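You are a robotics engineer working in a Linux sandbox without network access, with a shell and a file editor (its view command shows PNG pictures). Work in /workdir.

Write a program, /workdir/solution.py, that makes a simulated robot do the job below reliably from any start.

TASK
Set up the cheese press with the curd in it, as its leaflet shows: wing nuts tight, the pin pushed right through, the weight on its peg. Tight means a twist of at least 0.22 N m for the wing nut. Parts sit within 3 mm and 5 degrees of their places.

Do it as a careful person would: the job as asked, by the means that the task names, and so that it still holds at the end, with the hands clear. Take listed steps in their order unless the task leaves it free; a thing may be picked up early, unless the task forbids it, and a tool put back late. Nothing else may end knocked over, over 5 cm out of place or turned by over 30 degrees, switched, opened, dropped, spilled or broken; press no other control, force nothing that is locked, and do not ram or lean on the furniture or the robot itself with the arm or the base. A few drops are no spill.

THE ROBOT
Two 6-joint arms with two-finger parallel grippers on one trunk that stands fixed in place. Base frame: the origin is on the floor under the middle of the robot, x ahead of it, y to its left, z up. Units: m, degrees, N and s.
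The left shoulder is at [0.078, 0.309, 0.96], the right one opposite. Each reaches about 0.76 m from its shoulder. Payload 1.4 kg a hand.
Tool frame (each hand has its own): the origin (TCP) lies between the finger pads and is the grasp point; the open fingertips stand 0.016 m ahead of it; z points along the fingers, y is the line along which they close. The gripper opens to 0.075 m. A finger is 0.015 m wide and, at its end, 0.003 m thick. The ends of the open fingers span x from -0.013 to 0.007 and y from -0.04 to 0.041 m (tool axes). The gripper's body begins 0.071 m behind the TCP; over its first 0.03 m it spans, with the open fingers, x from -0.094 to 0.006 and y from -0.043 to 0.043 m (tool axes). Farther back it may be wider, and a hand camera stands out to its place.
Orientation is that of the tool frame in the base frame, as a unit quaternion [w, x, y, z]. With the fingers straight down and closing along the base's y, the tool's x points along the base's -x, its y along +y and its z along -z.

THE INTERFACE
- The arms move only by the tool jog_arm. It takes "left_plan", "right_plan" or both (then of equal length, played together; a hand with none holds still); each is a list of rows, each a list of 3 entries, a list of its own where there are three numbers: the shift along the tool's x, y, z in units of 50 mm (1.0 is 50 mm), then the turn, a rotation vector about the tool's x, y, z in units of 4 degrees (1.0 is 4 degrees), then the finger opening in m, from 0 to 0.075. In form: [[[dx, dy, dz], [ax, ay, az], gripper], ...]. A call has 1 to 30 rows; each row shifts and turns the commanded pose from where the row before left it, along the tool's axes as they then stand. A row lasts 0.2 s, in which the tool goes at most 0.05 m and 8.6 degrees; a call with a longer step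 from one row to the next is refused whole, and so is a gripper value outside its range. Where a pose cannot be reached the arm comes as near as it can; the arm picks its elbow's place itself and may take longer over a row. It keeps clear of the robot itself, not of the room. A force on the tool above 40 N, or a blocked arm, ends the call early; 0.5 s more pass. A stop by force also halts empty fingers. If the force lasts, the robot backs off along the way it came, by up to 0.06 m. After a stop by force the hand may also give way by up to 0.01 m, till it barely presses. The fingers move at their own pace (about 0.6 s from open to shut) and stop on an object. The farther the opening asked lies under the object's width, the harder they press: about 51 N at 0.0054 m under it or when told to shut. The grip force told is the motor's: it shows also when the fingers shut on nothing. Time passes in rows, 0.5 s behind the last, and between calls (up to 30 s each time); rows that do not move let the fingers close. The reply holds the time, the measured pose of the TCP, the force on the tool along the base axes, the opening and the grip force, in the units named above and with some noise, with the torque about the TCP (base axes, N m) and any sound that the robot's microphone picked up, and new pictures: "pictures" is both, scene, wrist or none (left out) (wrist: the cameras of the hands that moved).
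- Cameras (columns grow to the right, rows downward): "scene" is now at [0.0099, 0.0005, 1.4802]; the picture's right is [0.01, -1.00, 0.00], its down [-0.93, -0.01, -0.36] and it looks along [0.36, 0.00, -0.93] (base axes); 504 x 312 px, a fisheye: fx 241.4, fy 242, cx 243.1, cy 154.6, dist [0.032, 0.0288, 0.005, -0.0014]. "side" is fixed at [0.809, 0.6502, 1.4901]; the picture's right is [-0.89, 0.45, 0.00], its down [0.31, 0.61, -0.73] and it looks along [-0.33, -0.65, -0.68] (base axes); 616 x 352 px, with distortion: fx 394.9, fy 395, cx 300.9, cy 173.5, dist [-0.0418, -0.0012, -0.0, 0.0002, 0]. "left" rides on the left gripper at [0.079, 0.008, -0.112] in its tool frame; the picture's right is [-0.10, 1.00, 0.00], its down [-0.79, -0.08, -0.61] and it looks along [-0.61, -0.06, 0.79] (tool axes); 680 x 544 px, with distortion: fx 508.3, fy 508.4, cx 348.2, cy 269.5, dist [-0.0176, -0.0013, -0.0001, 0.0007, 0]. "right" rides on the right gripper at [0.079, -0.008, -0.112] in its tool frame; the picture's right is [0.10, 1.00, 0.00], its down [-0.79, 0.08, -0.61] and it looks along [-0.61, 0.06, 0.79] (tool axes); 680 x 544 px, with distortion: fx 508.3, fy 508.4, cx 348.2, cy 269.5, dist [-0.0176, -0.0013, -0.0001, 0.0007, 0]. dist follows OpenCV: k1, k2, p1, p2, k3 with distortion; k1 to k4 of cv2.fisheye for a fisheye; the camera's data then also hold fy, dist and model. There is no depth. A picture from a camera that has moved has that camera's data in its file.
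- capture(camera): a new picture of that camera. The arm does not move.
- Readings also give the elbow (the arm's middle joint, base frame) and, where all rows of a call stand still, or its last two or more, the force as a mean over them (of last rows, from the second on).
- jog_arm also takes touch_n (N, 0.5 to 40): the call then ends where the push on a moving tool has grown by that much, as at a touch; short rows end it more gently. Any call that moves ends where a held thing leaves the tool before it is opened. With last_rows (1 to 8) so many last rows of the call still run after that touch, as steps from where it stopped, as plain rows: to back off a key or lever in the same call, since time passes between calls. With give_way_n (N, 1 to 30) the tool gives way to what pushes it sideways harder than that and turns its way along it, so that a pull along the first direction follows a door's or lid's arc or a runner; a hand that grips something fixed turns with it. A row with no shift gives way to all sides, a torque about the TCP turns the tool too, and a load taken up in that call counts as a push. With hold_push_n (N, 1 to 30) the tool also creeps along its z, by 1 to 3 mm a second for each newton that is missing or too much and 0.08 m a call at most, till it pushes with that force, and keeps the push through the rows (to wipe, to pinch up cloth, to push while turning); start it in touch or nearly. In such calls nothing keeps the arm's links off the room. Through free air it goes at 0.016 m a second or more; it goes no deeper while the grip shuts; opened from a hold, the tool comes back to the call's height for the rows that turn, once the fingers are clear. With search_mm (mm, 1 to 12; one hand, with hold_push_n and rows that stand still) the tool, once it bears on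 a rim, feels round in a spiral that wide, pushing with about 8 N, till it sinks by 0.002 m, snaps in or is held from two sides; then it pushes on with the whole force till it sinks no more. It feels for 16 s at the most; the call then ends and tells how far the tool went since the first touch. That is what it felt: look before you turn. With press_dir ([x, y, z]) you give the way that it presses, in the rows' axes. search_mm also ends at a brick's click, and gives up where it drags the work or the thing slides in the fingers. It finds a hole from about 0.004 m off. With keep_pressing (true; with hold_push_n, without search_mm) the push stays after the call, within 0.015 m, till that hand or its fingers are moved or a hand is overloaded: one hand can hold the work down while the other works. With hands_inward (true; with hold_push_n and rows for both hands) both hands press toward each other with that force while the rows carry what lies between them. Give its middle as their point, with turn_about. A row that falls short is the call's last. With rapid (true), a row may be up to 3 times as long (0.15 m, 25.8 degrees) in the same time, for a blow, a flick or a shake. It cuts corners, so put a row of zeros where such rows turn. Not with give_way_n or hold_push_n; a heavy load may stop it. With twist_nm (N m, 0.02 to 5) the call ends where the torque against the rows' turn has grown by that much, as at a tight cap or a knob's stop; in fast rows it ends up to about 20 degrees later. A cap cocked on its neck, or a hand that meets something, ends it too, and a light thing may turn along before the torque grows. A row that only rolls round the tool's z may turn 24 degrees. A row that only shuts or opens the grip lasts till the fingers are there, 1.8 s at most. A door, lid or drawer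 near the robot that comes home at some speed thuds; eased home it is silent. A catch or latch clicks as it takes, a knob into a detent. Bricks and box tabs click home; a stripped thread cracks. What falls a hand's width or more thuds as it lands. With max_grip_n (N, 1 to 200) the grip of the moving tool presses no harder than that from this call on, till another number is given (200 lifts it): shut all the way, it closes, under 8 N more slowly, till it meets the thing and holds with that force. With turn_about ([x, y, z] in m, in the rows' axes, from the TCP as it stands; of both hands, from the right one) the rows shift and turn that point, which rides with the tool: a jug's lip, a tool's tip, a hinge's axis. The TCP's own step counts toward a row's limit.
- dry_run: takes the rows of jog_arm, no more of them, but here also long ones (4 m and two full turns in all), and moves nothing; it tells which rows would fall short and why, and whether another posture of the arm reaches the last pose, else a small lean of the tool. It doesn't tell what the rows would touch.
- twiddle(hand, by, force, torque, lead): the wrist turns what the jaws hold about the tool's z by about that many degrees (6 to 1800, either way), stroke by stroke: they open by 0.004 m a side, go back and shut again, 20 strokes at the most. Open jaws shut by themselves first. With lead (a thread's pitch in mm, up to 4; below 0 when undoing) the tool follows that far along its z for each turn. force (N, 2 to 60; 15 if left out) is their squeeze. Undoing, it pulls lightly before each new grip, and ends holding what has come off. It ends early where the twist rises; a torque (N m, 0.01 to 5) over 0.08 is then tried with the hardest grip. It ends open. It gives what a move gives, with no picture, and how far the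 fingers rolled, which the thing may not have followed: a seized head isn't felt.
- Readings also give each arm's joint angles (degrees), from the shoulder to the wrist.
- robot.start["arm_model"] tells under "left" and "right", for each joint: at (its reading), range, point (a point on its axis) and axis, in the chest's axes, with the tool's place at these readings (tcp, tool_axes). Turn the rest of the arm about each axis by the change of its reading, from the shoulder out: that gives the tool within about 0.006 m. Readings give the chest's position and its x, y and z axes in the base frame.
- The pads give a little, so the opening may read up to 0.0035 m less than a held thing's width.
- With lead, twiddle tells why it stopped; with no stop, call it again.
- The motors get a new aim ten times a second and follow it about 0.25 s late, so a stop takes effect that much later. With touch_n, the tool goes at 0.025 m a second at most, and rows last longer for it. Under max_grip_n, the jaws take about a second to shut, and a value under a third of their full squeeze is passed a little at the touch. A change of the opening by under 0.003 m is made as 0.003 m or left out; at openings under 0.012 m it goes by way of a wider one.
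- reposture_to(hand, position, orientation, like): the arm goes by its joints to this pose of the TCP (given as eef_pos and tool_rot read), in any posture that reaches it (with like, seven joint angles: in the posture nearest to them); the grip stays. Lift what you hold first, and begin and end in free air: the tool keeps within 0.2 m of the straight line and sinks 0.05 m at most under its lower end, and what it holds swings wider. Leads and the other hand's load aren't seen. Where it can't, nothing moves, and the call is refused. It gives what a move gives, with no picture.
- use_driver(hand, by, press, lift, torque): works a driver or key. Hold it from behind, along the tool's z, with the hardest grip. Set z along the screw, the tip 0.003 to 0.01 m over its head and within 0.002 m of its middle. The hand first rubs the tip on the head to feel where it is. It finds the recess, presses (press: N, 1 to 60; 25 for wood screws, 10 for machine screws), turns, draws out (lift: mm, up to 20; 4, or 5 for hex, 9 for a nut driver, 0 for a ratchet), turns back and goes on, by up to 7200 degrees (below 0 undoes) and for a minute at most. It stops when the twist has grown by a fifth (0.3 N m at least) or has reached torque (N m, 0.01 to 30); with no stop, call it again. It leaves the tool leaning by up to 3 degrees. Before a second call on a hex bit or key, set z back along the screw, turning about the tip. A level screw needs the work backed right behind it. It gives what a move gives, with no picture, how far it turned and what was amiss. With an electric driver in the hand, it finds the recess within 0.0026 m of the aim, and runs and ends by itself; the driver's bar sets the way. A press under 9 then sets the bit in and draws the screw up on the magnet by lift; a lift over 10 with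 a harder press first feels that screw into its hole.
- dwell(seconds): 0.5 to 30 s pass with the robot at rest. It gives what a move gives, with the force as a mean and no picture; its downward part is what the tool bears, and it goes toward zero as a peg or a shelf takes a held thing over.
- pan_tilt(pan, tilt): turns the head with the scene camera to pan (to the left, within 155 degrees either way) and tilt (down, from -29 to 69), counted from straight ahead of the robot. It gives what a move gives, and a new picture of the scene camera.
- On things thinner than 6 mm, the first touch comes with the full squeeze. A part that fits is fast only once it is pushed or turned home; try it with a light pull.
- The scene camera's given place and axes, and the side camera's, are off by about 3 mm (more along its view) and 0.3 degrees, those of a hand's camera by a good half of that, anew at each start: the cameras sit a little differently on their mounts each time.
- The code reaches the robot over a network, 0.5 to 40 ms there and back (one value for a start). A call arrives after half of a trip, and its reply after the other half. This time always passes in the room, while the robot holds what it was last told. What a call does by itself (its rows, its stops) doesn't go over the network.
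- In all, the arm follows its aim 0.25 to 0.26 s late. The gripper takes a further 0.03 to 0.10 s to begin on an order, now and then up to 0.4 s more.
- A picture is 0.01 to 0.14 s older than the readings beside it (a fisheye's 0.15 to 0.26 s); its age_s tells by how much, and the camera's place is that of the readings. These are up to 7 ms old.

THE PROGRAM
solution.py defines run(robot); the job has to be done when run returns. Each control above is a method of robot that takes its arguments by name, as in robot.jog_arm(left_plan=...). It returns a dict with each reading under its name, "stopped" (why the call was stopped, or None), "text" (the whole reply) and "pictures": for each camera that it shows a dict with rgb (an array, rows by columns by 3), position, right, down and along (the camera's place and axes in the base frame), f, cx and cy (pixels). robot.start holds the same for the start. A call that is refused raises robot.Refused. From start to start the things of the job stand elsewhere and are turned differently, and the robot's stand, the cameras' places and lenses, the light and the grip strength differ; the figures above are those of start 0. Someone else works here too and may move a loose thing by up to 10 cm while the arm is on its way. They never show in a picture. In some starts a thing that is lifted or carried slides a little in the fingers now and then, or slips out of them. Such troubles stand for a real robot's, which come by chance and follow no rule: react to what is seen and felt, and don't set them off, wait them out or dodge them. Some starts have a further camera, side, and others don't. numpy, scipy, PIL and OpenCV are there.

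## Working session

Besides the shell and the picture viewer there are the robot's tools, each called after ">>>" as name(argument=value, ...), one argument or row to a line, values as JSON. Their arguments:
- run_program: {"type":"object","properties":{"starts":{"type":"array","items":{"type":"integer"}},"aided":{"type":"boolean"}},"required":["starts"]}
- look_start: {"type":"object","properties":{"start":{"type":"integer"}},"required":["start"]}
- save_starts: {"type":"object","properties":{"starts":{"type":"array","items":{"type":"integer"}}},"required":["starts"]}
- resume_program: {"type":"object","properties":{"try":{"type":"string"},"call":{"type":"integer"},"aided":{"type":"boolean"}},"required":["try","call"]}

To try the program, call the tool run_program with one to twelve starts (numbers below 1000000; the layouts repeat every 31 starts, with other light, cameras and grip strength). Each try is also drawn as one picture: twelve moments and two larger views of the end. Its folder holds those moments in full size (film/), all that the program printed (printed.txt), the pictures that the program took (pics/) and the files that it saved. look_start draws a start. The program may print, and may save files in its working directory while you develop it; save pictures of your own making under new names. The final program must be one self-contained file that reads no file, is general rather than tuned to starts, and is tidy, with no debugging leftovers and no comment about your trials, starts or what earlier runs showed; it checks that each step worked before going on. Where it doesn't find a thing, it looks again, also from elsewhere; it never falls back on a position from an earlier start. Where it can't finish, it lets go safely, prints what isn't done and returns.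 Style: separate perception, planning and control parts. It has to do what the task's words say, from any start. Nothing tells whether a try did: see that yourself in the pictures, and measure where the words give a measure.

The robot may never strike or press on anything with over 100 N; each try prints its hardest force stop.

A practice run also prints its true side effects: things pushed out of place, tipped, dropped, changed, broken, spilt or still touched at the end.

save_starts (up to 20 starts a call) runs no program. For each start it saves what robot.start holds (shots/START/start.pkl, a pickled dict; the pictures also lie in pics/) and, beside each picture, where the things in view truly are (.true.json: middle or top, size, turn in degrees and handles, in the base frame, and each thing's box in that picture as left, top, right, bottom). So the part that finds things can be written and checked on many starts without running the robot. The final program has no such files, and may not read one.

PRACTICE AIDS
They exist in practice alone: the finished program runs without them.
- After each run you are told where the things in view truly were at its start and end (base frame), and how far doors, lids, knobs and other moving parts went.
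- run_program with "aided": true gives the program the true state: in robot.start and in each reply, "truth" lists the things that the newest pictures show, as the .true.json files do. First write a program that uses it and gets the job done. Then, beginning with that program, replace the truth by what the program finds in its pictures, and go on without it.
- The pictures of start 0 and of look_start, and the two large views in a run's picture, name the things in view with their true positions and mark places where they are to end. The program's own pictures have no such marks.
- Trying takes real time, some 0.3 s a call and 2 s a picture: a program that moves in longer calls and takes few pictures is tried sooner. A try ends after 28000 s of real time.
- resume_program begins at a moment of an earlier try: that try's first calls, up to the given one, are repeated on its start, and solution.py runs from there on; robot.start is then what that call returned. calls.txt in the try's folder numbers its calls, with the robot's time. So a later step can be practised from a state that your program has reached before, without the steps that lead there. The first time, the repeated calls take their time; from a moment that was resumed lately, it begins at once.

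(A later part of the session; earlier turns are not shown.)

```bash
cd /workdir && cat src/52_moves.py
```

```text
class Pinch:
    """A way to take a part, in millimetres: where, along which line the fingers close, how wide it
    is there, and how far the fingertips pass that place. The hand may come from any side of that
    line, up to a lean from the part's z, or only at one pitch. A skewed pinch comes turned about the
    part's length, and rolls the part more or less straight."""

    def __init__(self, point, closing, width, bite, cost=0, margin=9, skew=0, exact=True, lean=180, pitch=None):
        self.point, self.width, self.cost, self.exact = np.array(point) * MM, width * MM, cost, exact
        self.opening = min(WIDE_OPEN, (width + 2 * margin) * MM)
        self.closing = unit(closing)
        first = unit(np.cross(closing, X if abs(closing[2]) else Z))
        ways = rotation(self.closing * np.arange(0, 360, 15)[:, None] * DEG) @ first
        ways, self.skew = ways[angle_between(ways, -Z) < (lean + 1) * DEG], abs(skew)
        axes = np.array([np.c_[np.cross(y, z), y, z] for y in both(self.closing) for z in ways])
        axes = axes[np.isclose(axes[:, 2, 0], -np.sin(pitch * DEG))] if pitch else axes
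        self.holds = pose_of(axes, self.point + axes[..., 2] * (bite * MM - FINGERTIP))
        self.takes = turn(X * skew * DEG, self.point) @ self.holds

    @functools.cache
    def clear_of(self, shape):
        """Which of the takes bring the open hand round the part without touching it."""
        probes = hand_probes(self.opening)
        gaps = [shape.distance(carry(self.takes, probes - Z * back)).min(axis=1) for back in np.linspace(0, BACK, 4)]
        return np.flatnonzero(np.min(gaps, axis=0) > 2 * MM)


def skewed(point, closing, width, bite, cost=3, margin=9, skews=(-38, -20, 20, 38)):
    return [Pinch(point, closing, width, bite, cost + abs(skew) / 10, margin, skew, False) for skew in skews]


def peg_pinches(cost):
    return [Pinch((LEVER_PEG, 0, 31), rotation(Z * yaw * DEG) @ X, 8, bite, cost + abs(yaw) / 40 + extra, exact=False, lean=lean)
            for yaw in (0, -30, 30, -60, 60, 90) for bite, extra, lean in ((6, 0, 90), (3, 0.5, 30), (0.5, 1, 60), (-1.5, 2, 45))]


def edge_pinches(x):
    """Skewed across a lever that lies on its side; the higher fingertip passes its edge by the overlap."""
    return [Pinch((x, 0, 11), Z, 22, overlap + 13 * np.sin((abs(skew) - 32.5) * DEG),
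                  9 - overlap + abs(skew) / 10 + abs(x) / 40, 3.5 + abs(skew) / 14, skew, False)
            for skew in (-36, -24, -13, 13, 24, 36) for overlap in (5.5, 2.7)]


PINCHES = {
    "base": [Pinch((0, 0, z), Y, 8, 13, z / 12, 12) for z in (60, 80, 95, 110)],
    "dish": [Pinch((0, 48.7, 13), Y, 3, 6, margin=6), Pinch((0, 48.5, 15), Y, 3, 4, 1.5, 7),
             *skewed((0, 48.7, 14), Y, 3, 5, 3, 8, (-15, -25, -35))],
    "mould": [Pinch((0, 0, 38), Y, 67, 10), Pinch((31.7, 0, 44), X, 4, 8, 4)],
    "curd": [Pinch((0, 0, 32), Y, 54, 5, cost, lean=45, pitch=pitch) for pitch, cost in ((30, 0), (45, 3), (15, 5))]
    + [Pinch((0, 0, z), Y, 54, 8, cost, exact=False) for z, cost in ((28, 0), (20, 4))],
    "follower": [Pinch((0, 0, 21), Y, 28, 6), Pinch((0, 0, 7), Y, 58, 4, 4, 7, exact=False)],
    "pillar": [Pinch((0, 0, 72), Y, 26, 9), Pinch((0, 0, 55), Y, 26, 8, 1, 6), Pinch((0, 0, 82), Y, 26, 5, 2, 6)],
    "bridge": [Pinch((x, 0, 10), Y, 38, 6, abs(x + 5) / 30) for x in (-45, -5, 25, -70, 65)]
    + [Pinch((PIVOT[0], 0, 48), Y, 31, 10, 1), Pinch((10, 0, 8), Z, 16, 8, 2, exact=False)]
    + [Pinch((PIVOT[0], y, 48), X, 22, 8, 2) for y in both(11.5)],
    "nut": [Pinch((0, 0, 7), rotation(Z * yaw * DEG) @ Y, 17, 4.5, abs(yaw) / 20) for yaw in (0, -25, 25)]
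    + [Pinch((0, 0, 13), X, 37, 5, 4, exact=False), Pinch((0, 0, 5.5), Z, 11, 5, 3, 6, exact=False),
       *[Pinch((x, 0, 8), Y, 17, 3, 2.5 + abs(x), 5, exact=not x) for x in (0, 3)],
       Pinch((16, 0, 14), Y, 3.4, 3, 5, 6, exact=False)],
    "plunger": [Pinch((0, 0, 51), Y, 22, 6.5), Pinch((0, 0, 51), Y, 22, 4.5, 1.5, 5),
                Pinch((0, 0, 28), Y, 14, 4, 3, 6, exact=False)],
    "lever": [Pinch((x, 0, 13), Y, 14, 8, abs(x - 10) / 40) for x in (-30, 10, 50, 80)]
    + [Pinch((x, 0, 11), Z, 22, 4.5, 2 + abs(x) / 40, exact=False) for x in (0, -40, 40, -90, 75)]
    + [Pinch((x, 0, 13), Y, 14, 8, 4, exact=False) for x in (-70, -100)]
    + [Pinch((x, 0, 20), Y, 14, 4, 4 + abs(x) / 100, 6, exact=False) for x in (-100, -60, 0, 70)]
    + peg_pinches(4) + [Pinch((LEVER_PEG, 0, z), X, 8, 2, 6, 6, exact=False) for z in (37, 40)]
    + [pinch for x in (0, -80, 75) for pinch in skewed((x, 0, 14), Y, 14, 5, 3 + abs(x) / 40) + edge_pinches(x)],
    "pin": [Pinch((0, 0, 12), Y, 16, 5.5), Pinch((0, 0, 12), X, 18.6, 5.5, 0.5), Pinch((0, 0, 12), X, 18.6, 4, 2, 5),
            Pinch((0, 0, -9.5), Z, 55, 3, 4, 7, exact=False)]
    + [Pinch((0, 0, z), X, 6, bite, 7 - bite, 7, exact=False) for z, bite in ((-14, 4), (-29, 4), (-32, 2))],
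    "weight": [Pinch((0, 0, 16), Y, 44, 9), Pinch((0, 0, 16), Y, 44, 8, 1.5, 5)],
}
NUT_PINCHES = [Pinch((0, 0, 7), Y, 17, 4.5), Pinch((0, 0, 13), X, 37, 5, 1), Pinch((0, 0, 8.5), Y, 17, 3, 2),
               *[Pinch((0, 0, 7), rotation(Z * yaw * DEG) @ Y, 17, 4.5, 3) for yaw in both(25)]]
LEVELLING_PINCHES = peg_pinches(0) + [Pinch((x, 0, 13), Y, 14, 7, 1.5) for x in (55, 78)]
SQUEEZE = {"base": 20, "mould": 13, "curd": 4.8, "lever": 40, "pin": 18, "weight": 45}
BURDEN = {"weight": 3.2, "curd": 0.9, "dish": 1, "bridge": 1, "mould": 0.6, "lever": 0.5}
STAGE_RESTS = {"pillar": [-Z, X], "plunger": [X - 0.08 * Z], "nut": [-Z, Y]}
BACK = 0.045
FIRM_TWIST = 0.27
LAST_TURN = PITCH * MM
PIN_PUSH = 2.6
AT_LEVER, IN_LEVER, IN_SPAN, IN_CHEEK, THROUGH = np.array([29.5, 25, 20, 12.5, 1.5]) * MM
STANDING = spread_of([6, 6, 0.3], [0.25, 0.25, 4])
SEATED = spread_of([0.9, 0.9, 0.3], [0.15, 0.15, 0.35])
ON_THREAD = spread_of([0.3, 0.3, 1], [0.5, 0.5, 12])
IN_FORK = spread_of([2, 1, 0.15], [0.3, 0.05, 1])
PINNED = spread_of([0.3, 0.6, 0.3], [0.5, 0.8, 1.5])


class Seat:
    """Where a part belongs on another, in millimetres.

    The part comes from the way and is this deep in its fit when it sits; one stroke takes it in by its
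    entry. A snug fit is felt for with a push, in newtons. The foci are what has to meet the fit, and the
    slack tells how little it matters if they are off. A drop is a height from which the part may be let go.
    Left to itself, the part makes the turn of its tipping, and may stick at any of the lifts.
    """

    def __init__(self, kind, host, place, depth, entry=0.7, push=0, foci=((0, 0, 0),), way=Z, drops=(0,), slack=1,
                 spread=SEATED, tipping=np.eye(4), lifts=(0,)):
        self.kind, self.host, self.way, self.depth, self.entry = kind, host, way, depth * MM, entry * MM
        self.push, self.slack, self.spread, self.tipping = push, slack, spread, tipping
        self.pose = pose_of(rotation(align(Z, way)), np.array(place) * MM)
        self.foci, self.drops = np.array(foci) * MM, np.array(drops) * MM
        self.turns = symmetries("dish" if kind in ROUND + ("nut", "pin") else kind)
        self.guesses = shift(np.outer(lifts, way) * MM) @ tipping @ self.pose
        if len(lifts) > 1:
            self.guesses = (self.guesses[:, None] @ self.turns[:24 // len(symmetries(kind))]).reshape(-1, 4, 4)
        self.thing, self.tried = None, False

    def lift(self):
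        """How far the part in this seat still has to go."""
        return (self.thing.local() - self.pose)[:3, 3] @ self.way


def seats():
    """The leaflet's steps in their order."""
    bridge, nut, lever = BRIDGE_TOP - 16, BRIDGE_TOP + THREAD, np.subtract(PIVOT, LEVER_HOLE)
    return [Seat("dish", "base", (PRESS_AXIS, 0, DECK), 7, 7.5),
            Seat("mould", "dish", (0, 0, 4), 4, 4.5),
            Seat("curd", "mould", (0, 0, 3), 49, 27, drops=(22, 26, 30), spread=spread_of([2, 2, 0.5], 0.5)),
            Seat("follower", "mould", (0, 0, 43), 9, 9.5),
            *[Seat("pillar", "base", (x, 0, DECK), ROD_TOP - DECK, push=2.5) for x in RODS],
            Seat("bridge", "base", (PRESS_AXIS, 0, bridge), ROD_TOP - bridge, push=2.5,
                 foci=grid(both(ROD_SPAN), [0], [0])),
            *[Seat("nut", "base", (x, 0, nut), ROD_TOP - nut, push=2.5, spread=ON_THREAD, lifts=-np.arange(THREAD + 1))
              for x in RODS],
            Seat("plunger", "bridge", (0, 0, -19), 35, push=2.5),
            Seat("lever", "bridge", (lever[0], 0, lever[1]), 22, 6, foci=[(LEVER_HOLE[0], 0, 0)], slack=(1.5, 1, 1),
                 spread=IN_FORK, tipping=turn(Y * 2.75 * DEG, (0.009, 0, 0.039))),
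            Seat("pin", "bridge", (PIVOT[0], -15.5, PIVOT[1]), 37, 7, foci=[(0, 0, -37)], way=-Y,
                 spread=spread_of([0.3, 1.5, 0.3], [0.5, 15, 0.5]), lifts=np.arange(0, 34, 1.5)),
            Seat("weight", "lever", (LEVER_PEG, 0, 22), 16, push=1.5)]


def seat_of(kind):
    return next(seat for seat in seats() if seat.kind == kind)


def tool_costs(space, stations, gap):
    """How awkward each run of tool poses is; infinite where it is out of reach or blocked.

    The first two poses of a run are checked for room, with the fingers this far apart. The hand's body sways
    more than the fingertips do, and needs more of it.
    """
    costs = np.full(stations.shape[:-3], np.inf)
    index = np.nonzero(stations[..., 0, 2, 2] < 0.15)
    joints = space.chain.solve(stations[index])
    spare = space.chain.spare(joints).min(axis=1)
    radius = norm((stations[index][:, 0, :3, 3] - space.chain.foot)[:, :2])
    keep = (spare > 3 * DEG) & (radius > 0.2) & (np.abs(joints[:, 0, 0]) < 85 * DEG)
    index, joints, spare = tuple(i[keep] for i in index), joints[keep], spare[keep]
    probes = hand_probes(gap)
    shares = np.interp(probes[:, 2], [-0.06, -0.01], [0.4, 1])
    room = space.room(joints[:, 0], probes, shares)
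    room[room > GRAZE] = np.minimum(room[room > GRAZE], space.room(joints[room > GRAZE, 1], probes, shares))
    tilt = angle_between(stations[index][:, 0, :3, 2], -Z)
    costs[index] = (np.interp(spare / DEG, [3, 10, 25], [4, 1, 0]) + (tilt / (50 * DEG)) ** 2
                    + np.interp(joints[..., 2].min(axis=1) / DEG, [27, 40, 52], [4, 2, 0])
                    + ((joints[:, 0, 4] - 90 * DEG) / (45 * DEG)) ** 2 + (joints[:, 0, 5] / (140 * DEG)) ** 2
                    + np.interp(room, [GRAZE, 0.003, 0.007, 0.015], [20, 5, 2, 0], left=np.inf))
    return costs


def pick_costs(space, poses, takes, opening):
    """A table by take and by pose of the part; a take like one that has failed costs more."""
    tools = poses @ takes[:, None]
    costs = tool_costs(space, np.stack([tools, tools @ shift(-Z * BACK), shift(Z * BACK) @ tools], axis=2), opening)
    for failed in space.scene.failed_takes:
        costs += 3 * (norm((tools - failed)[..., :3, 3]) < 0.015) * (norm(norm((tools - failed)[..., :3, :3])) < 0.5)
    return costs


def place_costs(space, goals, holds, width, stroke):
    """A table by hold and by goal; the part comes in over the stroke."""
    tools = goals @ holds[:, None]
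    stations = np.stack([tools, shift(stroke) @ tools, tools @ shift(-Z * 0.035)], axis=2)
    return tool_costs(space, stations, min(WIDE_OPEN, width + 0.01))


class Goal:
    """The poses in which a part may be put down, what each costs, and the stroke that leads there."""

    def __init__(self, poses, stroke, costs=0, exact=False):
        self.poses, self.stroke, self.costs, self.exact = poses, stroke, costs, exact

    def table(self, space, holds, width):
        return place_costs(space, self.poses, holds, width, self.stroke) + self.costs


def takes_round(scene, postures, part, pinches, hands=HANDS):
    """The takes with which a hand gets round a part of the press, the best first."""
    takes, turns = [], symmetries(part.kind)
    for hand, pinch in itertools.product(hands, pinches):
        tools = pinch.takes[pinch.clear_of(part.shape)]
        costs = pick_costs(Space(scene, hand, postures, [part], scene.press()), part.pose() @ turns, tools, pinch.opening)
        takes += [Take(pinch.cost + costs[row, column], hand, pinch, tools[row], turns[column])
                  for row, column in np.argwhere(costs < np.inf)]
    return sorted(takes, key=lambda take: take.cost)


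def squeezing(lift):
    """The pinch with one finger on the pin's head and one behind the fork, clear of where the tip comes out."""
    width = 49 + lift / MM
    return Pinch((PIVOT[0], 15.5 - width / 2, PIVOT[1]), Y, width, -4.5, margin=7, skew=4, lean=60)


class Levelling:
    """The takes with which a hand can hold the lever while the other one pushes the pin."""

    def __init__(self, scene, postures, hand):
        lever, = scene.all("lever")
        self.chain, self.pusher = (scene.limbs[side].chain for side in (hand, other_than(hand)))
        self.takes = takes_round(scene, postures, lever, LEVELLING_PINCHES, [hand])
        self.joints = self.chain.solve(lever.pose() @ np.reshape([take.take for take in self.takes], (-1, 4, 4)))

    def table(self, pushing):
        """Costs by posture of the arm that pushes and by take."""
        apart = self.pusher.apart(pushing, self.chain, self.joints)
        return [take.cost for take in self.takes] + np.interp(apart, [0.035, 0.045, 0.08], [100, 4, 0])

    def best(self, pushing):
        if not self.takes:
            raise Trouble("no hand can hold the lever")
        return self.takes[np.argmin(self.table(pushing[None])[0])]


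class PinGoal(Goal):
    """There has to be room to twist the pin, and for the other hand to hold the lever."""

    def __init__(self, *args, **options):
        super().__init__(*args, **options)
        self.levellings = {}

    def table(self, space, holds, width):
        costs, helper = super().table(space, holds, width), other_than(space.limb.hand)
        costs = np.max([np.roll(costs, turns, axis=1) for turns in (-1, 0, 1)], axis=0)
        if helper not in self.levellings:
            self.levellings[helper] = Levelling(space.scene, space.postures, helper)
        rows, columns = np.nonzero(costs < np.inf)
        pushing = space.chain.solve(shift(self.stroke / 2) @ self.poses[columns] @ holds[rows])
        costs[rows, columns] += self.levellings[helper].table(pushing).min(axis=1, initial=100) / 2
        return costs


def goal_of(seat, host_pose):
    way = spin(host_pose, seat.way)
    poses = shift(way * seat.drops[:, None])[:, None] @ host_pose @ seat.pose @ seat.turns
    return (PinGoal if seat.kind == "pin" else Goal)(poses.reshape(-1, 4, 4), way * (seat.depth + 0.015 - seat.drops[0]),
                                                     np.repeat(seat.drops / 0.008, len(seat.turns)), exact=True)


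class Docking:
    """A held part on its way into its seat; its lift is how far it still has to go."""

    def __init__(self, space, thing, host, seat, width):
        self.thing, self.host, self.seat, self.trim = thing, host, seat, np.zeros(3)
        goal = goal_of(seat, host.pose())
        costs = goal.table(space, inverse(thing.local())[None], width)[0]
< truncated lines 262-315 >
...or points, facing in ((skin(part), press), (skin(press), part)):
            gaps = np.min([shape.distance(carry(inverse(pose), points)) for shape, pose in facing], axis=0)
            found.append(points[np.argsort(gaps + 0.3 * norm(points[:, None] - foci).min(axis=1))[:80:2]])
        if self.seat.kind == "pillar":
            found.append(carry(self.pose(0.003), grid(*[np.linspace(-0.03, 0.03, 6)] * 2, [0])))
        return np.vstack(found)


class Take:
    """A hand's pinch on a part: the tool's pose in the part's axes, and the part's turn that the pinch counts from."""

    def __init__(self, cost, hand=None, pinch=None, tool=np.eye(4), turned=np.eye(4)):
        self.cost, self.hand, self.pinch, self.take, self.turned = cost, hand, pinch, turned @ tool, turned

    def attach(self, thing, tool, gap):
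        """The fingers have shut on the part: they centre it, turn it to their pads, and squash the curd."""
        pose, pinch = inverse(tool) @ thing.pose() @ self.turned, self.pinch
        closing = spin(pose, pinch.closing)
        roll = align(closing, Y * np.sign(closing[1])) * (0.7 if pinch.skew else 1)
        pose = turn(roll, carry(pose, pinch.point)) @ pose
        pose = shift(-Y * carry(pose, pinch.point)[1]) @ pose
        droop = max(5 if pinch.width < 0.005 else 1.5, 1.5 + pinch.skew / 3)
        thing.assume(pose, spread_of([2.5, 1, 2.5], [droop, 5, 2]), self.hand, inverse(pose)[:3, 3])
        thing.shape = squashed_curd(gap) if thing.kind == "curd" else thing.shape


class Mover:
    """Chooses the hand and the pinch that bring a part to a goal, by way of the table if need be."""

    def __init__(self, scene, postures, thing):
        self.scene, self.postures, self.thing, self.kind = scene, postures, thing, thing.kind
        self.turns, self.placings = symmetries(thing.kind), {}

    def placing(self, hand, pinch, goal, rows):
        """For these holds of a pinch, the cost of the best way to the goal."""
        costs = self.placings.setdefault((hand, pinch, goal), np.full(len(pinch.holds), np.nan))
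        new = rows[np.isnan(costs[rows])]
        if len(new):
            space = Space(self.scene, hand, self.postures, [self.thing], self.scene.press())
            costs[new] = goal.table(space, pinch.holds[new], pinch.width).min(axis=1)
        return pinch.cost + costs[rows]

    def takes(self, poses, goal):
        """For each pose of the part, the best take that brings it to the goal."""
        best, turned = [Take(np.inf)] * len(poses), (poses[:, None] @ self.turns).reshape(-1, 4, 4)
        for pinch, hand in itertools.product(PINCHES[self.kind], HANDS):
            if pinch.cost >= max(take.cost for take in best) or goal.exact and not pinch.exact:
                continue
            rows = pinch.clear_of(SHAPES[self.kind])
            if goal.exact:
                rows = rows[self.placing(hand, pinch, goal, rows) < np.inf]
            space = Space(self.scene, hand, self.postures, [self.thing], self.scene.things)
            costs = pick_costs(space, turned, pinch.takes[rows], pinch.opening)
            rows, costs = (table[costs.min(axis=1) < np.inf] for table in (rows, costs))
            costs = (costs + self.placing(hand, pinch, goal, rows)[:, None]).reshape(-1, len(poses), len(self.turns))
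            for i in np.flatnonzero(costs.min(axis=(0, 2), initial=np.inf) < [take.cost for take in best]):
                row, column = divmod(np.argmin(costs[:, i]), len(self.turns))
                best[i] = Take(costs[:, i].min(), hand, pinch, pinch.takes[rows[row]], self.turns[column])
        return best

    def lies_free(self, space, pose, ground, ease):
        """Whether the part has a free and level place; with an ease under 1 it may be tight, or jut over an edge."""
        scene, points = self.scene, carry(pose, SHAPES[self.kind].sparse)
        rim, foot = ((outline[:, None, :2] + grid(*[both(0.012)] * 2)).reshape(-1, 2)
                     for outline in (points, ease * points + (1 - ease) * points.mean(axis=0)))
        return (min(foot[:, 0].min() - scene.table.near, scene.table.left - foot[:, 1].max()) > 0.03
                and scene.ground(foot).min() == scene.ground(rim).max() == ground
                and space.distance(np.maximum(points, [-1, -1, TABLE_TOP + 0.03])).min() > 0.029 * ease)

    def places(self, count):
        """Places that a hand near the part reaches; the other hand reaches many of them too."""
        scene, feet = self.scene, np.array([self.scene.limbs[hand].chain.foot for hand in HANDS])
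        cells = scene.cells(0.006)
        radii, heights = norm(cells - feet[:, None, :2]), scene.ground(cells)
        near = (np.equal(HANDS, self.thing.parent) if self.thing.parent in HANDS
                else norm((feet - self.thing.middle())[:, :2]) < 0.76)
        odds = ((radii.min(axis=0) > 0.27) & (radii.min(axis=0) < 0.58) & np.any(radii[near] < 0.66, axis=0)
                & (heights < TABLE_TOP + 0.02)) * np.where(radii.max(axis=0) < 0.64, 5, 1)
        return scene.rng.choice(np.c_[cells, heights], count, p=odds / odds.sum())

    def stages(self, count, downs=None):
        """Poses in which the part may be put down, and what it costs that some of them are tight."""
        rests = [resting(self.kind, down) for down in downs or STAGE_RESTS.get(self.kind, RESTS[self.kind][:1])]
        space = Space(self.scene, "left", self.postures, [self.thing, *self.scene.all("board")])
        rng, poses, eases = self.scene.rng, [], []
        for place in self.places(4000):
            pose = shift(place) @ turn(Z * rng.uniform(0, 2 * np.pi)) @ rests[rng.integers(len(rests))]
            free = functools.partial(self.lies_free, space, pose, place[2])
            ease = max(itertools.takewhile(free, (0.45, 0.7, 1)), default=0)
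            if ease == 1 or ease and eases.count(ease) < count / 2:
                poses.append(pose)
                eases.append(ease)
            if eases.count(1) == count:
                break
        if not poses:
            raise Trouble(f"there is no room to put the {self.kind} down")
        return np.array(poses), 16 * (1 - np.array(eases, float))

    def staging(self, onward=None):
        """The goal of putting the part down: anywhere, or where it can be taken on to a further goal."""
        if onward and not onward.exact:
            poses, costs = self.stages(60, RESTS["lever"] if self.kind == "lever" else None)
        else:
            poses, costs = self.stages(400 if onward and self.kind not in ROUND else 60)
        costs += [take.cost + 3 for take in self.takes(poses, onward)] if onward else 0
        best, turns = np.argsort(costs)[:45 if self.kind in ROUND else 150], self.turns[::2 if self.kind in ROUND else 1]
        return Goal((poses[best, None] @ turns).reshape(-1, 4, 4), Z * 0.03, np.repeat(costs[best], len(turns)))

    def as_held(self):
        """The goal of lowering the part to the table without turning it upright."""
        poses, costs = self.stages(200, [-self.thing.pose(self.postures)[2, :3]])
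        return Goal(poses, Z * 0.03, costs)

    def plan(self, goal):
        """The first take, and the goal to which it goes: the given one, or a stage on the way there."""
        plans = []
        for good_enough in (11, 40, np.inf):
            with contextlib.suppress(Trouble):
                goal = self.staging(goal) if plans else goal
                plans.append((self.takes(self.thing.pose()[None], goal)[0], goal))
            if min(take.cost for take, _ in plans) < good_enough:
                return min(plans, key=lambda plan: plan[0].cost)
        raise Trouble(f"no hand can take the {self.kind}")


def thread_left(nut):
    return nut.local()[2, 3] - BRIDGE_TOP * MM


class Turning:
    """Strokes that screw a nut down, from what each hold costs at each yaw of the nut on the base."""

    STEP, STEPS = 10 * DEG, 36

    def __init__(self, scene, postures, seat):
        down = scene.all("base")[0].pose() @ seat.pose @ shift(-Z * THREAD * MM)
        poses, self.takes = down @ turn(-Z * self.STEP * np.arange(self.STEPS)[:, None]), []
        for hand, pinch in itertools.product(HANDS, NUT_PINCHES):
            holds = pinch.holds[(pinch.holds[:, 2, 2] < -0.45) & (pinch.holds[:, :3, 1] @ pinch.closing > 0)]
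            tools = poses @ holds[:, None]
            costs = tool_costs(Space(scene, hand, postures, [seat.thing], scene.press()),
                               np.stack([tools, tools @ shift(-Z * (BACK + 0.015))], axis=2), pinch.opening)
            self.takes += [Take(row + pinch.cost, hand, pinch, hold) for row, hold in zip(costs, holds)]

    def take(self, nut):
        """The take that begins the next stroke, and the angle from there to the stroke's end.

        The tips of the wings will do while the nut runs freely, but they slip from the fingers as it gets tight.
        """
        options = []
        for take, flip in itertools.product(self.takes, symmetries("nut")):
            first, past = divmod(-np.arctan2(*(nut.local() @ flip)[1::-1, 0]), self.STEP)
            worst = np.maximum.accumulate(np.roll(take.cost, -int(first))[:self.STEPS // 2 + 2])[2:]
            worst = worst + 30 * (thread_left(nut) < LAST_TURN) * (take.pinch.width > 0.03)
            angles = self.STEP * (2 + np.arange(len(worst))) - past
            best = np.argmin((worst + 8) / angles)
            options.append((Take((worst[best] + 8) / angles[best], take.hand, take.pinch, take.take, flip), angles[best]))
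        take, angle = min(options, key=lambda option: option[0].cost)
        if take.cost == np.inf:
            raise Trouble("no hand can turn the nut")
        return take, angle


def levelled(pose):
    """The nearest pose that stands flat on the table."""
    return pose_of(rotation(Z * np.arctan2(pose[1, 0], pose[0, 0])), [*pose[:2, 3], TABLE_TOP])


def rod_tops(base):
    return carry(base, np.array([(x, 0, ROD_TOP) for x in RODS]) * MM)


class Drag:
    """Pulls at a rod that bring the base to where the hands can work on it."""

    GYRATION = 0.13
    PIN_AND_PEG = np.array([(-71, -60, 0), (129, 0, 0)]) * MM

    def __init__(self, scene, base):
        self.scene, self.base = scene, base
        rim = base.shape.edges[:, 0]
        self.rim = thinned(rim[np.isclose(rim[:, 2], 4 * MM)], 0.015) + Z * 0.002
        self.arms = np.array([limb.chain.foot[:2] for limb in scene.limbs.values()])

    def costs(self, poses):
        """How poorly the base stands at each pose: rods, pin or peg far from their arms, a foot at the table's edge,
        or small parts so near that the press would be in the way of taking them."""
        rods = norm(rod_tops(poses)[..., None, :2] - self.arms).min(axis=-1)
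        pin, peg = np.moveaxis(carry(poses, self.PIN_AND_PEG)[..., :2], -2, 0)
        pusher = (pin[..., 1] < peg[..., 1]).astype(int)
        beyond = [*rods.T - 0.42, np.abs(norm(pin - self.arms[pusher]) - 0.425) - 0.12, norm(peg - self.arms[1 - pusher]) - 0.65]
        beyond += [0.8 * (0.07 - self.base.shape.solids[0].distance(carry(inverse(poses), thing.middle())))
                   for thing in self.scene.loose() if thing.kind in ("nut", "plunger", "pin", "weight")]
        return (np.sum(np.maximum(beyond, 0) ** 2, axis=0) / 0.03 ** 2
                + (np.maximum(0.008 - self.footing(poses), 0) / 0.002) ** 2)

    def footing(self, poses):
        """How far the nearest foot is from the table's edge."""
        return carry(poses, FEET * MM)[..., 0].min(axis=-1) - self.scene.table.near

    def gaps(self, poses, things):
        points = carry(poses, self.rim)
        gaps = [t.shape.distance(carry(inverse(t.pose()), points + Z * up)) for t in things for up in (0, 0.014)]
        return np.min(gaps + [self.scene.room_distance(points + Z * 0.03)], axis=(0, -1))

    def pulls(self, pose, things):
        """For both rods and many directions: rod, shift and the base's pose after each step of the pull."""
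        rods, angles = grid(np.array(RODS) * MM, np.arange(0, 360, 12) * DEG).T
        ways, poses = np.c_[np.cos(angles), np.sin(angles), 0 * rods], np.tile(pose, (len(rods), 1, 1))
        least, step, found = np.clip(self.gaps(pose, things) - 0.5 * MM, -0.003, 0.012), 0.01, []
        for count in range(1, 25):
            arms = np.cross(Z, poses[:, :3, 0] * rods[:, None])
            swing = np.sum(arms * ways, axis=1) * step / (self.GYRATION ** 2 + rods ** 2)
            poses = shift(ways * step - arms * swing[:, None]) @ turn(Z * swing[:, None], poses[:, :3, 3]) @ poses
            free = (self.gaps(poses, things) > (least if count > 1 else least - 0.002)) & (self.footing(poses) > min(0.014, self.footing(pose)))
            rods, ways, poses = rods[free], ways[free], poses[free]
            found += [(rod, way * step * count, after) for rod, way, after in zip(rods, ways, poses) if count > 1]
            if not free.any():
                break
        return found

    def grasp(self, postures, rod, way, after):
        """The best take of a rod for a pull."""
        best, about, first = Take(np.inf), shift(X * rod) @ symmetries("dish"), self.base.pose()
        swings = turn(np.outer([0, 0.4, 0.8, 1.2], rotation_vector(after @ inverse(first))), carry(first, X * rod)) @ first
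        for hand, pinch in itertools.product(HANDS, PINCHES["base"]):
            space = Space(self.scene, hand, postures, [], [self.base])
            costs = pinch.cost + pick_costs(space, first @ about, pinch.takes, pinch.opening)
            rows, columns = np.nonzero(costs < min(best.cost, 30))
            takes, later = about[columns] @ pinch.takes[rows], []
            for share, swung in ((0.5, swings[:3]), (1, swings[2:])):
                space = Space(self.scene, hand, postures, [self.base], [self.base])
                space.bodies += [(self.base.shape, shift(way * share) @ pose, space.nearer) for pose in swung]
                later.append(pick_costs(space, (shift(way * share) @ first)[None], takes, pinch.opening)[:, 0])
            costs = costs[rows, columns] + np.maximum(*later)
            if costs.size and costs.min() < best.cost:
                best = Take(costs.min(), hand, pinch, takes[np.argmin(costs)])
        return best

    def plan(self, things):
        """Pulls worth making, the best first, looking one pull ahead."""
        now, pulls = self.costs(self.base.pose()), self.pulls(self.base.pose(), things)
        if now < 1 or not pulls:
            return []
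        costs = self.costs(np.array([after for *_, after in pulls])) + [3 * norm(way) for _, way, _ in pulls]
        if costs.min() > 1.5:
            for i in {*np.argsort(costs)[:6], *self.scene.rng.permutation(len(pulls))[:14]}:
                ahead = [after for *_, after in self.pulls(pulls[i][2], things)] + [pulls[i][2]]
                costs[i] = min(costs[i], self.costs(np.array(ahead)).min() + 1 + 0.02 * costs[i])
        return [pulls[i] for i in np.argsort(costs)[:30] if costs[i] < now - 0.5]
```

```bash
cd /workdir && cat src/70_rig.py; cat src/15_chain.py
```

```text
# ======================================================================================
# Control
# ======================================================================================

class Friction:
    """By how much each joint's command has to pass its aim: a droop, and a lead the way it is heading."""

    def __init__(self):
        self.value = np.array([[0, -0.2, -0.2, 0, 0, 0], [0.43, 1.1, 1.05, 0.8, 0.82, 0.88]]).T * DEG
        self.doubt = np.tile(np.diag([0.3, 0.2]) ** 2, (6, 1, 1))

    def wander(self, share):
        self.doubt += min(share, 1) * np.diag([0.2, 0.07]) ** 2

    def learn(self, heading, lag, noise):
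        """Takes in what the joints lag behind after a move, or after a hum without heading; noise is in degrees."""
        self.wander(0.08)
        rows = np.c_[np.abs(heading) if heading.any() else np.ones(6), heading]
        spread = (self.doubt @ rows[..., None])[..., 0]
        gain = spread / (np.sum(spread * rows, axis=1) + noise ** 2)[:, None]
        self.value += gain * np.clip(lag, -1.5 * DEG, 1.5 * DEG)[:, None]
        self.doubt -= gain[:, :, None] * spread[:, None]

    def droop(self):
        return self.value[:, 0]

    def lead(self):
        return self.value[:, 1].clip(0.15 * DEG, 2.2 * DEG)


class Stroke:
    """The last stretch to a pose of the tool.

    Friction lets a joint that hardly moves stop anywhere. So the hand turns a little while its foci
    go straight along the way: then every joint keeps moving, and the stroke ends alike each time.
    """

    LEAST = np.array([0.6, 1.4, 1.4, 1.1, 1.1, 1.1]) * DEG
    TURNS = grid(*[np.linspace(-4, 4, 13) * DEG] * 3)

    def __init__(self, chain, tool, way, foci, length):
        self.way, self.focus, self.length, self.turn = way, foci.mean(axis=0), length, self.TURNS
        last, first, farthest = (chain.solve(self.before(tool, length * count)) for count in range(3))
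        aside = norm(np.cross(np.cross(self.TURNS[:, None], spin(tool, foci - self.focus)), way)).max(axis=1)
        moves = np.minimum(np.abs(last - first), np.sign(last - first) * (first - farthest))
        costs = (np.sum(np.clip(1 - moves / self.LEAST, 0, 1.3) ** 2, axis=1) + (aside / 0.003) ** 2
                 + (norm(self.TURNS) / (14 * DEG)) ** 2 + 9 * (chain.spare(farthest) < 2 * DEG))
        self.turn = self.TURNS[np.argmin(np.nan_to_num(costs, nan=np.inf))]

    def before(self, tool, distance):
        """The tool's pose that far before the end."""
        return shift(-self.way * distance) @ turn(-self.turn * distance / self.length, carry(tool, self.focus)) @ tool


class Arm:
    """Turns wanted joint angles into rows.

    Friction keeps each joint behind its command, so the command leads by that much. A hum shakes the
    joints free of it, which lets a part find its own way along a fit.
    """

    STIFFNESS = np.array([80, 80, 80, 10, 10, 10.0])
    HUM = np.array([2.7, 2.4, -2.2, -2.7, 2.8, 2.7])

    def __init__(self, start, hand):
        self.hand, self.limb, self.friction = hand, Limb(start, hand), Friction()
        self.chain, self.reckoned = self.limb.chain, self.limb.reckoned
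        self.heading, self.play = np.zeros(6), np.zeros(6)
        self.opening, self.burden, self.posture = WIDE_OPEN, 0, None
        self.note(start)
        self.rest_command()

    def note(self, reading):
        read = self.reckoned.solve(read_tool(reading, self.hand))
        told = np.array(reading[self.hand + "_joint angles"])[Chain.JOINTS] * DEG
        read = read if np.abs(read - told).max() < DEG else told
        last, self.gap = self.posture, reading[self.hand + "_finger_gap"]
        self.posture = Posture(self.limb, read, self.play, self.gap)
        if last:
            error, moved = self.posture.error, effort(last.read, read)
            error.centre = last.error.centre * np.exp(-(moved / 0.8) ** 2)
            error.value = error.centre + (last.error.value - last.error.centre) * np.exp(-moved / 1.5)
            self.friction.wander(moved)

    def rest_command(self):
        """After a stop the robot's command is where the arm stands."""
        self.command = self.posture.read.copy()
        self.command_pose = self.reckoned.tool(self.command)

    def joints(self):
        return self.posture.joints()

    def tool(self):
        return self.posture.pose()

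    def reaching(self, tools):
        joints = self.chain.solve(tools)
        if np.min(self.chain.spare(joints)) < -2 * DEG:
            raise Trouble(f"the {self.hand} arm does not reach")
        return joints

    def as_far_as(self, tools, spare):
        """Postures for a run of poses, up to the first that leaves the joints less than this to spare."""
        path = self.chain.solve(tools)
        return path[np.logical_and.accumulate(self.chain.spare(path) > spare)]

    def line(self, first, last, step):
        """Postures a step apart on the hand's straight way from one pose to another."""
        length = max(norm((last - first)[:3, 3]), 0.1 * norm(rotation_vector(last @ inverse(first))))
        return self.reaching(between(first, last, np.linspace(0, 1, int(length / step) + 2)[1:]))

    def exerting(self, joints, force, at, torque=(0, 0, 0)):
        """The extra lead with which the arm exerts a force at a point, and a torque."""
        return self.chain.screws(joints).T @ np.r_[force, np.cross(at, force) + torque] / self.STIFFNESS

    def command_for(self, joints, heading):
        """The command that brings the joints to these true angles, each heading this way or standing."""
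        self.heading, self.play = heading, np.where(heading, heading, self.play)
        self.aim = joints - self.limb.bend(joints - self.joints() + self.posture.read, self.play) - self.posture.error.value
        return (self.aim + self.friction.droop() + self.friction.lead() * heading
                + self.exerting(joints, Z * self.burden, self.chain.tool(joints)[:3, 3]))

    def rows_to(self, command, least=1):
        """Rows from the present command to a new one."""
        command, count = command.clip(*(self.chain.limits + [0.01, -0.01]).T), least
        while True:
            poses = self.reckoned.tool(np.linspace(self.command, command, count + 1))
            poses[0] = self.command_pose
            steps = inverse(poses[:-1]) @ poses[1:]
            shifts, turns = steps[:, :3, 3], rotation_vector(steps)
            size = max(norm(shifts).max() / 0.048, norm(turns).max() / (8.3 * DEG))
            if size <= 1:
                break
            count = max(count + 1, int(count * size))
        self.command, self.command_pose = command, poses[-1]
        return [[(s / 0.05).tolist(), (t / (4 * DEG)).tolist(), self.opening] for s, t in zip(shifts, turns)]

    def glide_rows(self, path, extras=None):
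        """Rows through true joint angles; extras are added to the lead."""
        rows, reached = [], self.joints()
        for joints, extra in zip(path, np.zeros(len(path)) if extras is None else extras):
            moving = np.abs(joints - reached) > 0.08 * DEG
            rows += self.rows_to(self.command_for(joints, np.sign(joints - reached) * moving) + extra)
            reached = np.where(moving, joints, reached)
        return rows + self.still(1)

    def stroke_rows(self, first, last):
        """Rows that bring the joints to rest at one posture and then, all together, to another."""
        heading = np.sign(last - first)
        rows = self.glide_rows([first]) + self.rows_to(self.command_for(first, heading))
        return rows + self.rows_to(self.command_for(last, heading), 3) + self.still(2)

    def centres(self, tools):
        """The commands about which the arm hums to be at these poses."""
        self.play = np.zeros(6)
        return np.array([self.command_for(joints, np.zeros(6)) for joints in self.reaching(tools)])

    def hum_rows(self, centres, size, to_come=0):
        """Rows that shake about each command in turn; that fades unless there are more beats to come."""
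        beats = to_come + np.arange(len(centres))[::-1]
        shakes = np.outer(np.minimum(size, 0.45 + 0.11 * beats) * (-1) ** beats, self.HUM * self.friction.lead())
        return [row for command in (*(centres + shakes), centres[-1]) for row in self.rows_to(command)]

    def wriggle_rows(self, tool, centre, force):
        """Rows that keep up a force at a point while the hand twists to and fro about the force's line."""
        angles = 15 * DEG * np.tile([0.5, 1, 0.5, 0, -0.5, -1, -0.5, 0], 3)
        path = self.reaching(turn(unit(force) * angles[:, None], centre) @ tool)
        return self.glide_rows(path, [self.exerting(joints, force, centre) for joints in path])

    def scrub_rows(self, joints, heading, focus, way, push, sideways):
        """Rows that keep pushing along the way while a sideways force of these sizes goes round."""
        across = unit(np.cross(way, Z if abs(way[2]) < 0.7 else X))
        forces = push * way + sideways[:, None] * (rotation(way * np.arange(len(sideways))[:, None] * 60 * DEG) @ across)
        command = self.command_for(joints, heading * [0, 1, 1, 0, 0, 0])
        return [row for force in forces for row in self.rows_to(command + self.exerting(joints, force, focus))]

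    def learn(self, noise):
        """To be called after a move through free air."""
        self.friction.learn(self.heading, self.aim - self.posture.read, noise)

    def still(self, count):
        return [[[0, 0, 0], [0, 0, 0], self.opening]] * count


class Rig:
    """The robot's calls, with the latest readings kept in the arms."""

    def __init__(self, robot):
        self.robot, self.reading = robot, robot.start
        self.arms = {hand: Arm(robot.start, hand) for hand in HANDS}
        self.lenses = {hand: Lens(robot.start["pictures"][hand]) for hand in HANDS}

    def postures(self):
        return {hand: arm.posture for hand, arm in self.arms.items()}

    def note(self, reading):
        self.reading = reading
        for arm in self.arms.values():
            arm.note(reading)

    def send(self, plans, may_stop=False, **options):
        """Plays the rows of one arm, or of both together; tells why the robot ended them early, if it did."""
        count = max(map(len, plans.values()))
        plans = {arm: rows + arm.still(count - len(rows)) for arm, rows in plans.items()}
        for first in range(0, count, 30):
            call = {arm.hand + "_plan": rows[first:first + 30] for arm, rows in plans.items()}
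            try:
                self.note(self.robot.jog_arm(**call, pictures="none", **options))
                reason = self.reading["stopped"] or "out of reach" in self.reading["text"] and "out of reach"
            except self.robot.Refused as refusal:
                reason = str(refusal)
            if reason:
                for arm in plans:
                    arm.rest_command()
                    self.anchor(arm)
                if not may_stop:
                    raise Trouble(f"a move was stopped: {reason}")
                return reason
        return ""

    def anchor(self, arm):
        """Rows only tell steps. This gives the robot the pose itself from which the next ones are meant to start."""
        x, y, z, w = Rotation.from_matrix(arm.command_pose[:3, :3]).as_quat()
        with contextlib.suppress(self.robot.Refused):
            self.note(self.robot.reposture_to(hand=arm.hand, position=arm.command_pose[:3, 3].tolist(),
                                              orientation=[w, x, y, z], like=np.insert(arm.command / DEG, 2, 0).tolist()))

    def ease(self, arm, first, last, step=0.003, size=1.0):
        """A straight move that gives way to a light touch."""
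        shares = np.r_[np.linspace(0, 1, len(arm.line(first, last, step)) + 1)[1:], np.ones(7)]
        centres = arm.centres(between(first, last, shares))
        for beats in np.array_split(np.arange(len(shares)), 1 + (len(shares) - 1) // 28):
            self.send({arm: arm.hum_rows(centres[beats], size, len(shares) - 1 - beats[-1])})

    def settle(self, arm, tool):
        """A short and exact move through free air."""
        for _ in range(3):
            self.ease(arm, arm.tool(), tool, 0.003, 1.2)
            arm.learn(0.15)
            if norm((arm.tool() - tool)[:3, 3]) < MM:
                break

    def travel(self, arm, stops):
        """A long move through free air, which slows down at its end."""
        last = stops[-2] if len(stops) > 1 else arm.joints()
        ease = min(0.5, 0.04 / (effort(last, stops[-1]) + 1e-9))
        self.send({arm: arm.glide_rows([*stops[:-1], stops[-1] + (last - stops[-1]) * ease, stops[-1]])})
        if np.abs(arm.friction.droop() + arm.aim - arm.posture.read)[:3].max() > 1.2 * DEG:
            self.anchor(arm)
            arm.friction.wander(1)
        arm.learn(0.5)

    def glide(self, arm, tool, step=0.008):
        """A straight move of the hand."""
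        self.send({arm: arm.glide_rows(arm.line(arm.tool(), tool, step)) + arm.still(1)})

    def advance(self, arm, vector, step=0.005):
        """Shifts the hand by a vector, or as much of it as the arm reaches."""
        tools = shift(np.linspace(0, vector, int(norm(vector) / step) + 2)[1:]) @ arm.tool()
        self.send({arm: arm.glide_rows(arm.as_far_as(tools, -2 * DEG)) + arm.still(1)})

    def stroke(self, arm, stroke, tool, short=0):
        """Makes the stroke to a pose, or rehearses it in free air, ending this far short of the pose."""
        ends = arm.reaching(np.array([stroke.before(tool, short + stroke.length), stroke.before(tool, short)]))
        self.send({arm: arm.stroke_rows(*ends)})
        if short:
            arm.learn(0.1)

    def scrub(self, arm, tool, focus, way, push):
        """Rubs a part round on the rim that it has met, so that it slips into the fit."""
        self.send({arm: arm.scrub_rows(arm.reaching(tool), arm.heading, carry(tool, focus), way, push,
                                      np.linspace(0.9, 1.3, 12))})

    def wind(self, arm, axis, angle, step, twist):
        """Turns the hand clockwise about an axis, following a thread; True if it meets this twist on the way."""
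        centre, way = axis[:3, 3], -axis[:3, 2]
        turns = way * np.linspace(0, angle, int(angle / step) + 2)[1:, None]
        path = arm.as_far_as(shift(turns * PITCH * MM / (2 * np.pi)) @ turn(turns, centre) @ arm.tool(), 2 * DEG)
        rows = arm.glide_rows(path, [arm.exerting(joints, way, centre) for joints in path])
        return "torque" in self.send({arm: rows}, may_stop=True, twist_nm=twist)

    def grip(self, arm, opening, force=None):
        arm.opening = opening
        self.send({arm: arm.still(3)}, **({"max_grip_n": force} if force else {}))

    def relax(self, arm):
        """Stops pressing on what the hand touches."""
        self.send({arm: arm.rows_to(arm.command_for(arm.joints(), np.zeros(6)))})

    def look(self, hand):
        picture = self.robot.capture(camera=hand)["pictures"][hand]
        return View(picture, self.arms[hand].limb.camera, self.postures())

    def look_from_head(self, pan, tilt):
        self.note(self.robot.pan_tilt(pan=pan, tilt=tilt))
        self.note(self.robot.dwell(seconds=0.5))
        picture = self.robot.capture(camera="scene")["pictures"]["scene"]
        return View(picture, Frame(read_camera(picture), spread_of(4, 0.35)), self.postures())

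class Chain:
    """Kinematics of one arm: a swivel, three parallel joints, a sideways joint and a roll.

    stand tells how the whole arm is displaced from where the robot reckons it to be.
    """

    JOINTS = [0, 1, 3, 4, 5, 6]

    def __init__(self, start, hand, stand=pose_of):
        self.stand = stand
        model, chest = start["arm_model"][hand], np.array(start["chest position"])
        self.rest = np.array(model["at"])[self.JOINTS] * DEG
        self.limits = np.array(model["range"])[self.JOINTS] * DEG
        self.points = np.array(model["point"])[self.JOINTS] + chest
        self.axes = unit(np.array(model["axis"])[self.JOINTS])
        self.rest_pose = pose_of(Rotation.from_matrix(np.array(model["tool_axes"]).T).as_matrix(), model["tcp"] + chest)
        self.foot = self.points[0]
        wrist = self.points[4] + self.axes[4] * ((self.points[5] - self.points[4]) @ self.axes[4])
        self.wrist_in_tool = carry(inverse(self.rest_pose), wrist)
        self.outward = np.cross(self.axes[1], Z)
        self.bends = np.array([self.flat(p, self.outward) for p in (*self.points[1:4], wrist)])

    def flat(self, point, outward):
        """A point of the arm's plane as a complex number: outward + i * up."""
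        return np.sum((point - self.foot) * outward, axis=-1) + 1j * point[..., 2]

    def links(self, joints):
        """How each link has moved from its rest pose."""
        moves = turn(self.axes * (joints - self.rest)[..., None], self.points)
        moves[..., 0, :, :] = self.stand() @ moves[..., 0, :, :]
        for i in range(1, 6):
            moves[..., i, :, :] = moves[..., i - 1, :, :] @ moves[..., i, :, :]
        return moves

    def tool(self, joints):
        return self.links(joints)[..., 5, :, :] @ self.rest_pose

    def screws(self, joints):
        """Columns of the tool's twist (shift at the origin, turn) for each joint."""
        links = self.links(joints)
        axes, points = (links[:, :3, :3] @ self.axes[..., None])[..., 0], carry(links, self.points[:, None])[:, 0]
        return np.hstack([np.cross(points, axes), axes]).T

    def solve(self, poses):
        """Joint angles for tool poses, elbow up; NaN where out of reach. Limits are not applied."""
        def signed(a, b, axis):
            return np.arctan2(np.sum(np.cross(a, b) * axis, axis=-1), np.sum(a * b, axis=-1))

        poses = inverse(self.stand()) @ poses
        wrist = carry(poses, self.wrist_in_tool)
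        outward = unit((wrist - self.foot) * [1, 1, 0])
        swivel = signed(self.outward, outward, self.axes[0])
        left = rotation(-swivel[..., None] * self.axes[0]) @ poses[..., :3, :3] @ self.rest_pose[:3, :3].T
        roll_axis, pitch_axis, side_axis = left @ self.axes[5], self.axes[3], self.axes[4]
        side = angle_between(roll_axis, pitch_axis) - angle_between(self.axes[5], pitch_axis)
        side = side * np.sign(np.cross(pitch_axis, self.axes[5]) @ side_axis)
        sideways = rotation(side[..., None] * side_axis)
        pitch = signed(np.cross(pitch_axis, sideways @ self.axes[5]), np.cross(pitch_axis, roll_axis), pitch_axis)
        rolled = np.swapaxes(rotation(pitch[..., None] * pitch_axis) @ sideways, -1, -2) @ left
        roll = signed(side_axis, rolled @ side_axis, self.axes[5])
        upper, fore, last = np.diff(self.bends)
        span = self.flat(wrist, outward) - last * np.exp(-1j * pitch) - self.bends[0]
        cosine = (abs(upper) ** 2 + abs(span) ** 2 - abs(fore) ** 2) / (2 * abs(upper) * abs(span))
        elbow = abs(upper) * np.exp(1j * (np.angle(span) + np.arccos(np.clip(cosine, -1, 1))))
        first, second = np.angle(upper / elbow), np.angle(fore / (span - elbow))
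        joints = self.rest + np.stack([swivel, first, second - first, pitch - second, side, roll], axis=-1)
        joints = (joints + np.pi) % (2 * np.pi) - np.pi
        return np.where((np.abs(cosine) < 1)[..., None], joints, np.nan)

    def balls(self, joints):
        """Centres and radii of balls that cover the forearm and the wrist."""
        elbow, pitch = self.points[2:4]
        wrist = carry(self.rest_pose, self.wrist_in_tool)
        cover = [(2, elbow + (pitch - elbow) * t, 0.045) for t in np.linspace(0, 1, 6)]
        motor = self.axes[4] * np.sign(self.axes[4] @ self.outward)
        cover += [(3, wrist + motor * 0.06, 0.045), (3, (wrist + pitch) / 2 + motor * 0.04, 0.04)]
        links = self.links(joints)
        centres = [carry(links[..., link, :, :], centre) for link, centre, _ in cover]
        return np.stack(centres, axis=-2), np.array([radius for _, _, radius in cover])

    def knots(self, joints):
        """The same with balls that cover the hand and its camera."""
        centres, radii = self.balls(joints)
        on_hand = carry(self.tool(joints), HAND_BALLS[:, :3])
        return np.concatenate([centres, on_hand], axis=-2), np.r_[radii, HAND_BALLS[:, 3]]

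    def apart(self, joints, other, other_joints):
        """The gap to another arm, by posture of this arm and of that one."""
        (own, radii), (others, other_radii) = self.knots(joints), other.knots(other_joints)
        gaps = cdist(own.reshape(-1, 3), others.reshape(-1, 3)).reshape(own.shape[:2] + others.shape[:2])
        return np.min(gaps - radii[:, None, None] - other_radii, axis=(1, 3))

    def spare(self, joints):
        """The least angle left to a joint's end; the elbow stays bent."""
        room = np.minimum(joints - self.limits[:, 0], self.limits[:, 1] - joints).min(axis=-1)
        return np.nan_to_num(np.minimum(room, joints[..., 2] - 24 * DEG), nan=-np.pi)
```

```bash
cd /workdir && cat lg; ./lg 055_start111 1850 2180 | grep -v stroke | cut -c1-170 | head -60
```

```text
#!/bin/bash
# lg RUN FROM TO [grep -vE pattern]
f=$(ls -d /workdir/runs/$1*| tail -1); f=$( [ -f $f/log.txt ] && echo $f/log.txt || echo $f/printed.txt )
awk -v a=$2 -v b=$3 '$1>=a && $1<=b' $f | grep -vE "${4:-stroke|stops so far}" | tr -s ' ' | sed -E 's/\[ /[/g; s/ \]/]/g' | cut -c1-${W:-150}
1856 wind False read 0.07 q6 73.8
1856 v283 nut fit 0.55 moved [-0.2 -1.1 0.8]
1861 screw False angle 90 gap 1.93
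1861 turn right pinch 1 cost 2.6 tilt 15 angle 94
1864 v284 catch nut 0.60 moved [0.1 0.1 -0.7]
1868 v285 catch nut 0.63 moved [-0. 0. -0.3]
1871 v286 catch nut 0.63 moved [-0.1 -0.2 -0.5]
1871 reach True miss [2. -0.8 -0.6]
1875 grip right gap 35.9 force 16.4
1883 wind False read 0.08 q6 72.0
1883 v287 nut fit 0.68 moved [-0.4 -1.6 1.1]
1888 screw False angle 94 gap 1.47
1888 turn right pinch 2 cost 4.9 tilt 15 angle 90
1891 v288 catch nut 0.47 moved [-0.1 0.3 -0.2]
1896 v289 catch nut 0.56 moved [0. 0.1 0.1]
1899 v290 catch nut 0.58 moved [0. -0.1 -0.4]
1899 reach True miss [0.3 0.4 0.4]
1903 grip right gap 16.2 force 16.0
1910 wind False read 0.08 q6 73.6
1910 v291 nut fit 0.56 moved [-0.2 -0.9 0.6]
1914 screw False angle 90 gap 1.29
1914 turn right pinch 1 cost 2.6 tilt 15 angle 93
1917 v292 catch nut 0.61 moved [0.1 0.3 -0.9]
1920 v293 catch nut 0.55 moved [0. -0.1 -0.6]
1924 v294 catch nut 0.53 moved [-0.1 -0.1 -0.6]
1924 reach True miss [0.6 -1.1 -0.6]
1929 grip right gap 35.9 force 17.4
1935 wind False read 0.12 q6 71.3
1935 v295 nut fit 0.46 moved [-1. -2. 1.3]
1940 screw False angle 93 gap 0.12
1940 turn right pinch 2 cost 4.9 tilt 15 angle 94
1943 v296 catch nut 0.51 moved [0.1 0.2 0.]
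1948 v297 catch nut 0.58 moved [0. 0.1 0.1]
1951 v298 catch nut 0.60 moved [0. -0.1 -0.1]
1951 reach True miss [-0.9 0.2 -1.3]
1955 grip right gap 16.2 force 15.8
1962 wind False read 0.09 q6 77.9
1962 v299 nut fit 0.58 moved [-0.4 -1. 0.6]
1967 screw False angle 94 gap 0.67
1967 turn right pinch 3 cost 17.2 tilt 15 angle 170
1972 v300 catch nut 0.58 moved [-0.2 0.2 0.3]
1976 v301 catch nut 0.55 moved [-0.1 -0. -0.1]
1980 v302 catch nut 0.65 moved [-0. -0.1 0.2]
1980 reach True miss [-0.1 -1.2 -0.7]
1983 grip right gap 16.2 force 17.1
1994 wind False read 0.1 q6 87.3
1994 v303 nut fit 0.53 moved [0.5 -1.1 -0.]
1999 screw False angle 170 gap 0.49
1999 turn right pinch 1 cost 34.3 tilt 15 angle 113
2003 v304 catch nut 0.62 moved [0. 0. -0.6]
2006 v305 catch nut 0.60 moved [0. 0. -0.1]
2010 v306 catch nut 0.60 moved [-0. -0.1 0.1]
2010 reach True miss [1.7 -0.6 -0.1]
2014 grip right gap 35.9 force 16.4
2014 NOTE jog_arm stopped in row 18 (right hand): the held thing left the tool [-0.03, -0.03, 0.0]
2022 anchor right moved [-0. -0.1 0.] lag [0.7 3.3 -6.4] [0.7 3.3 -6.4]
2022 wind False read 0.02 q6 28.2
2022 v307 nut fit 0.48 moved [-0.4 -1.6 0.6]
2026 screw False angle 113 gap 0.31
2026 turn right pinch 2 cost 4.9 tilt 15 angle 133
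```

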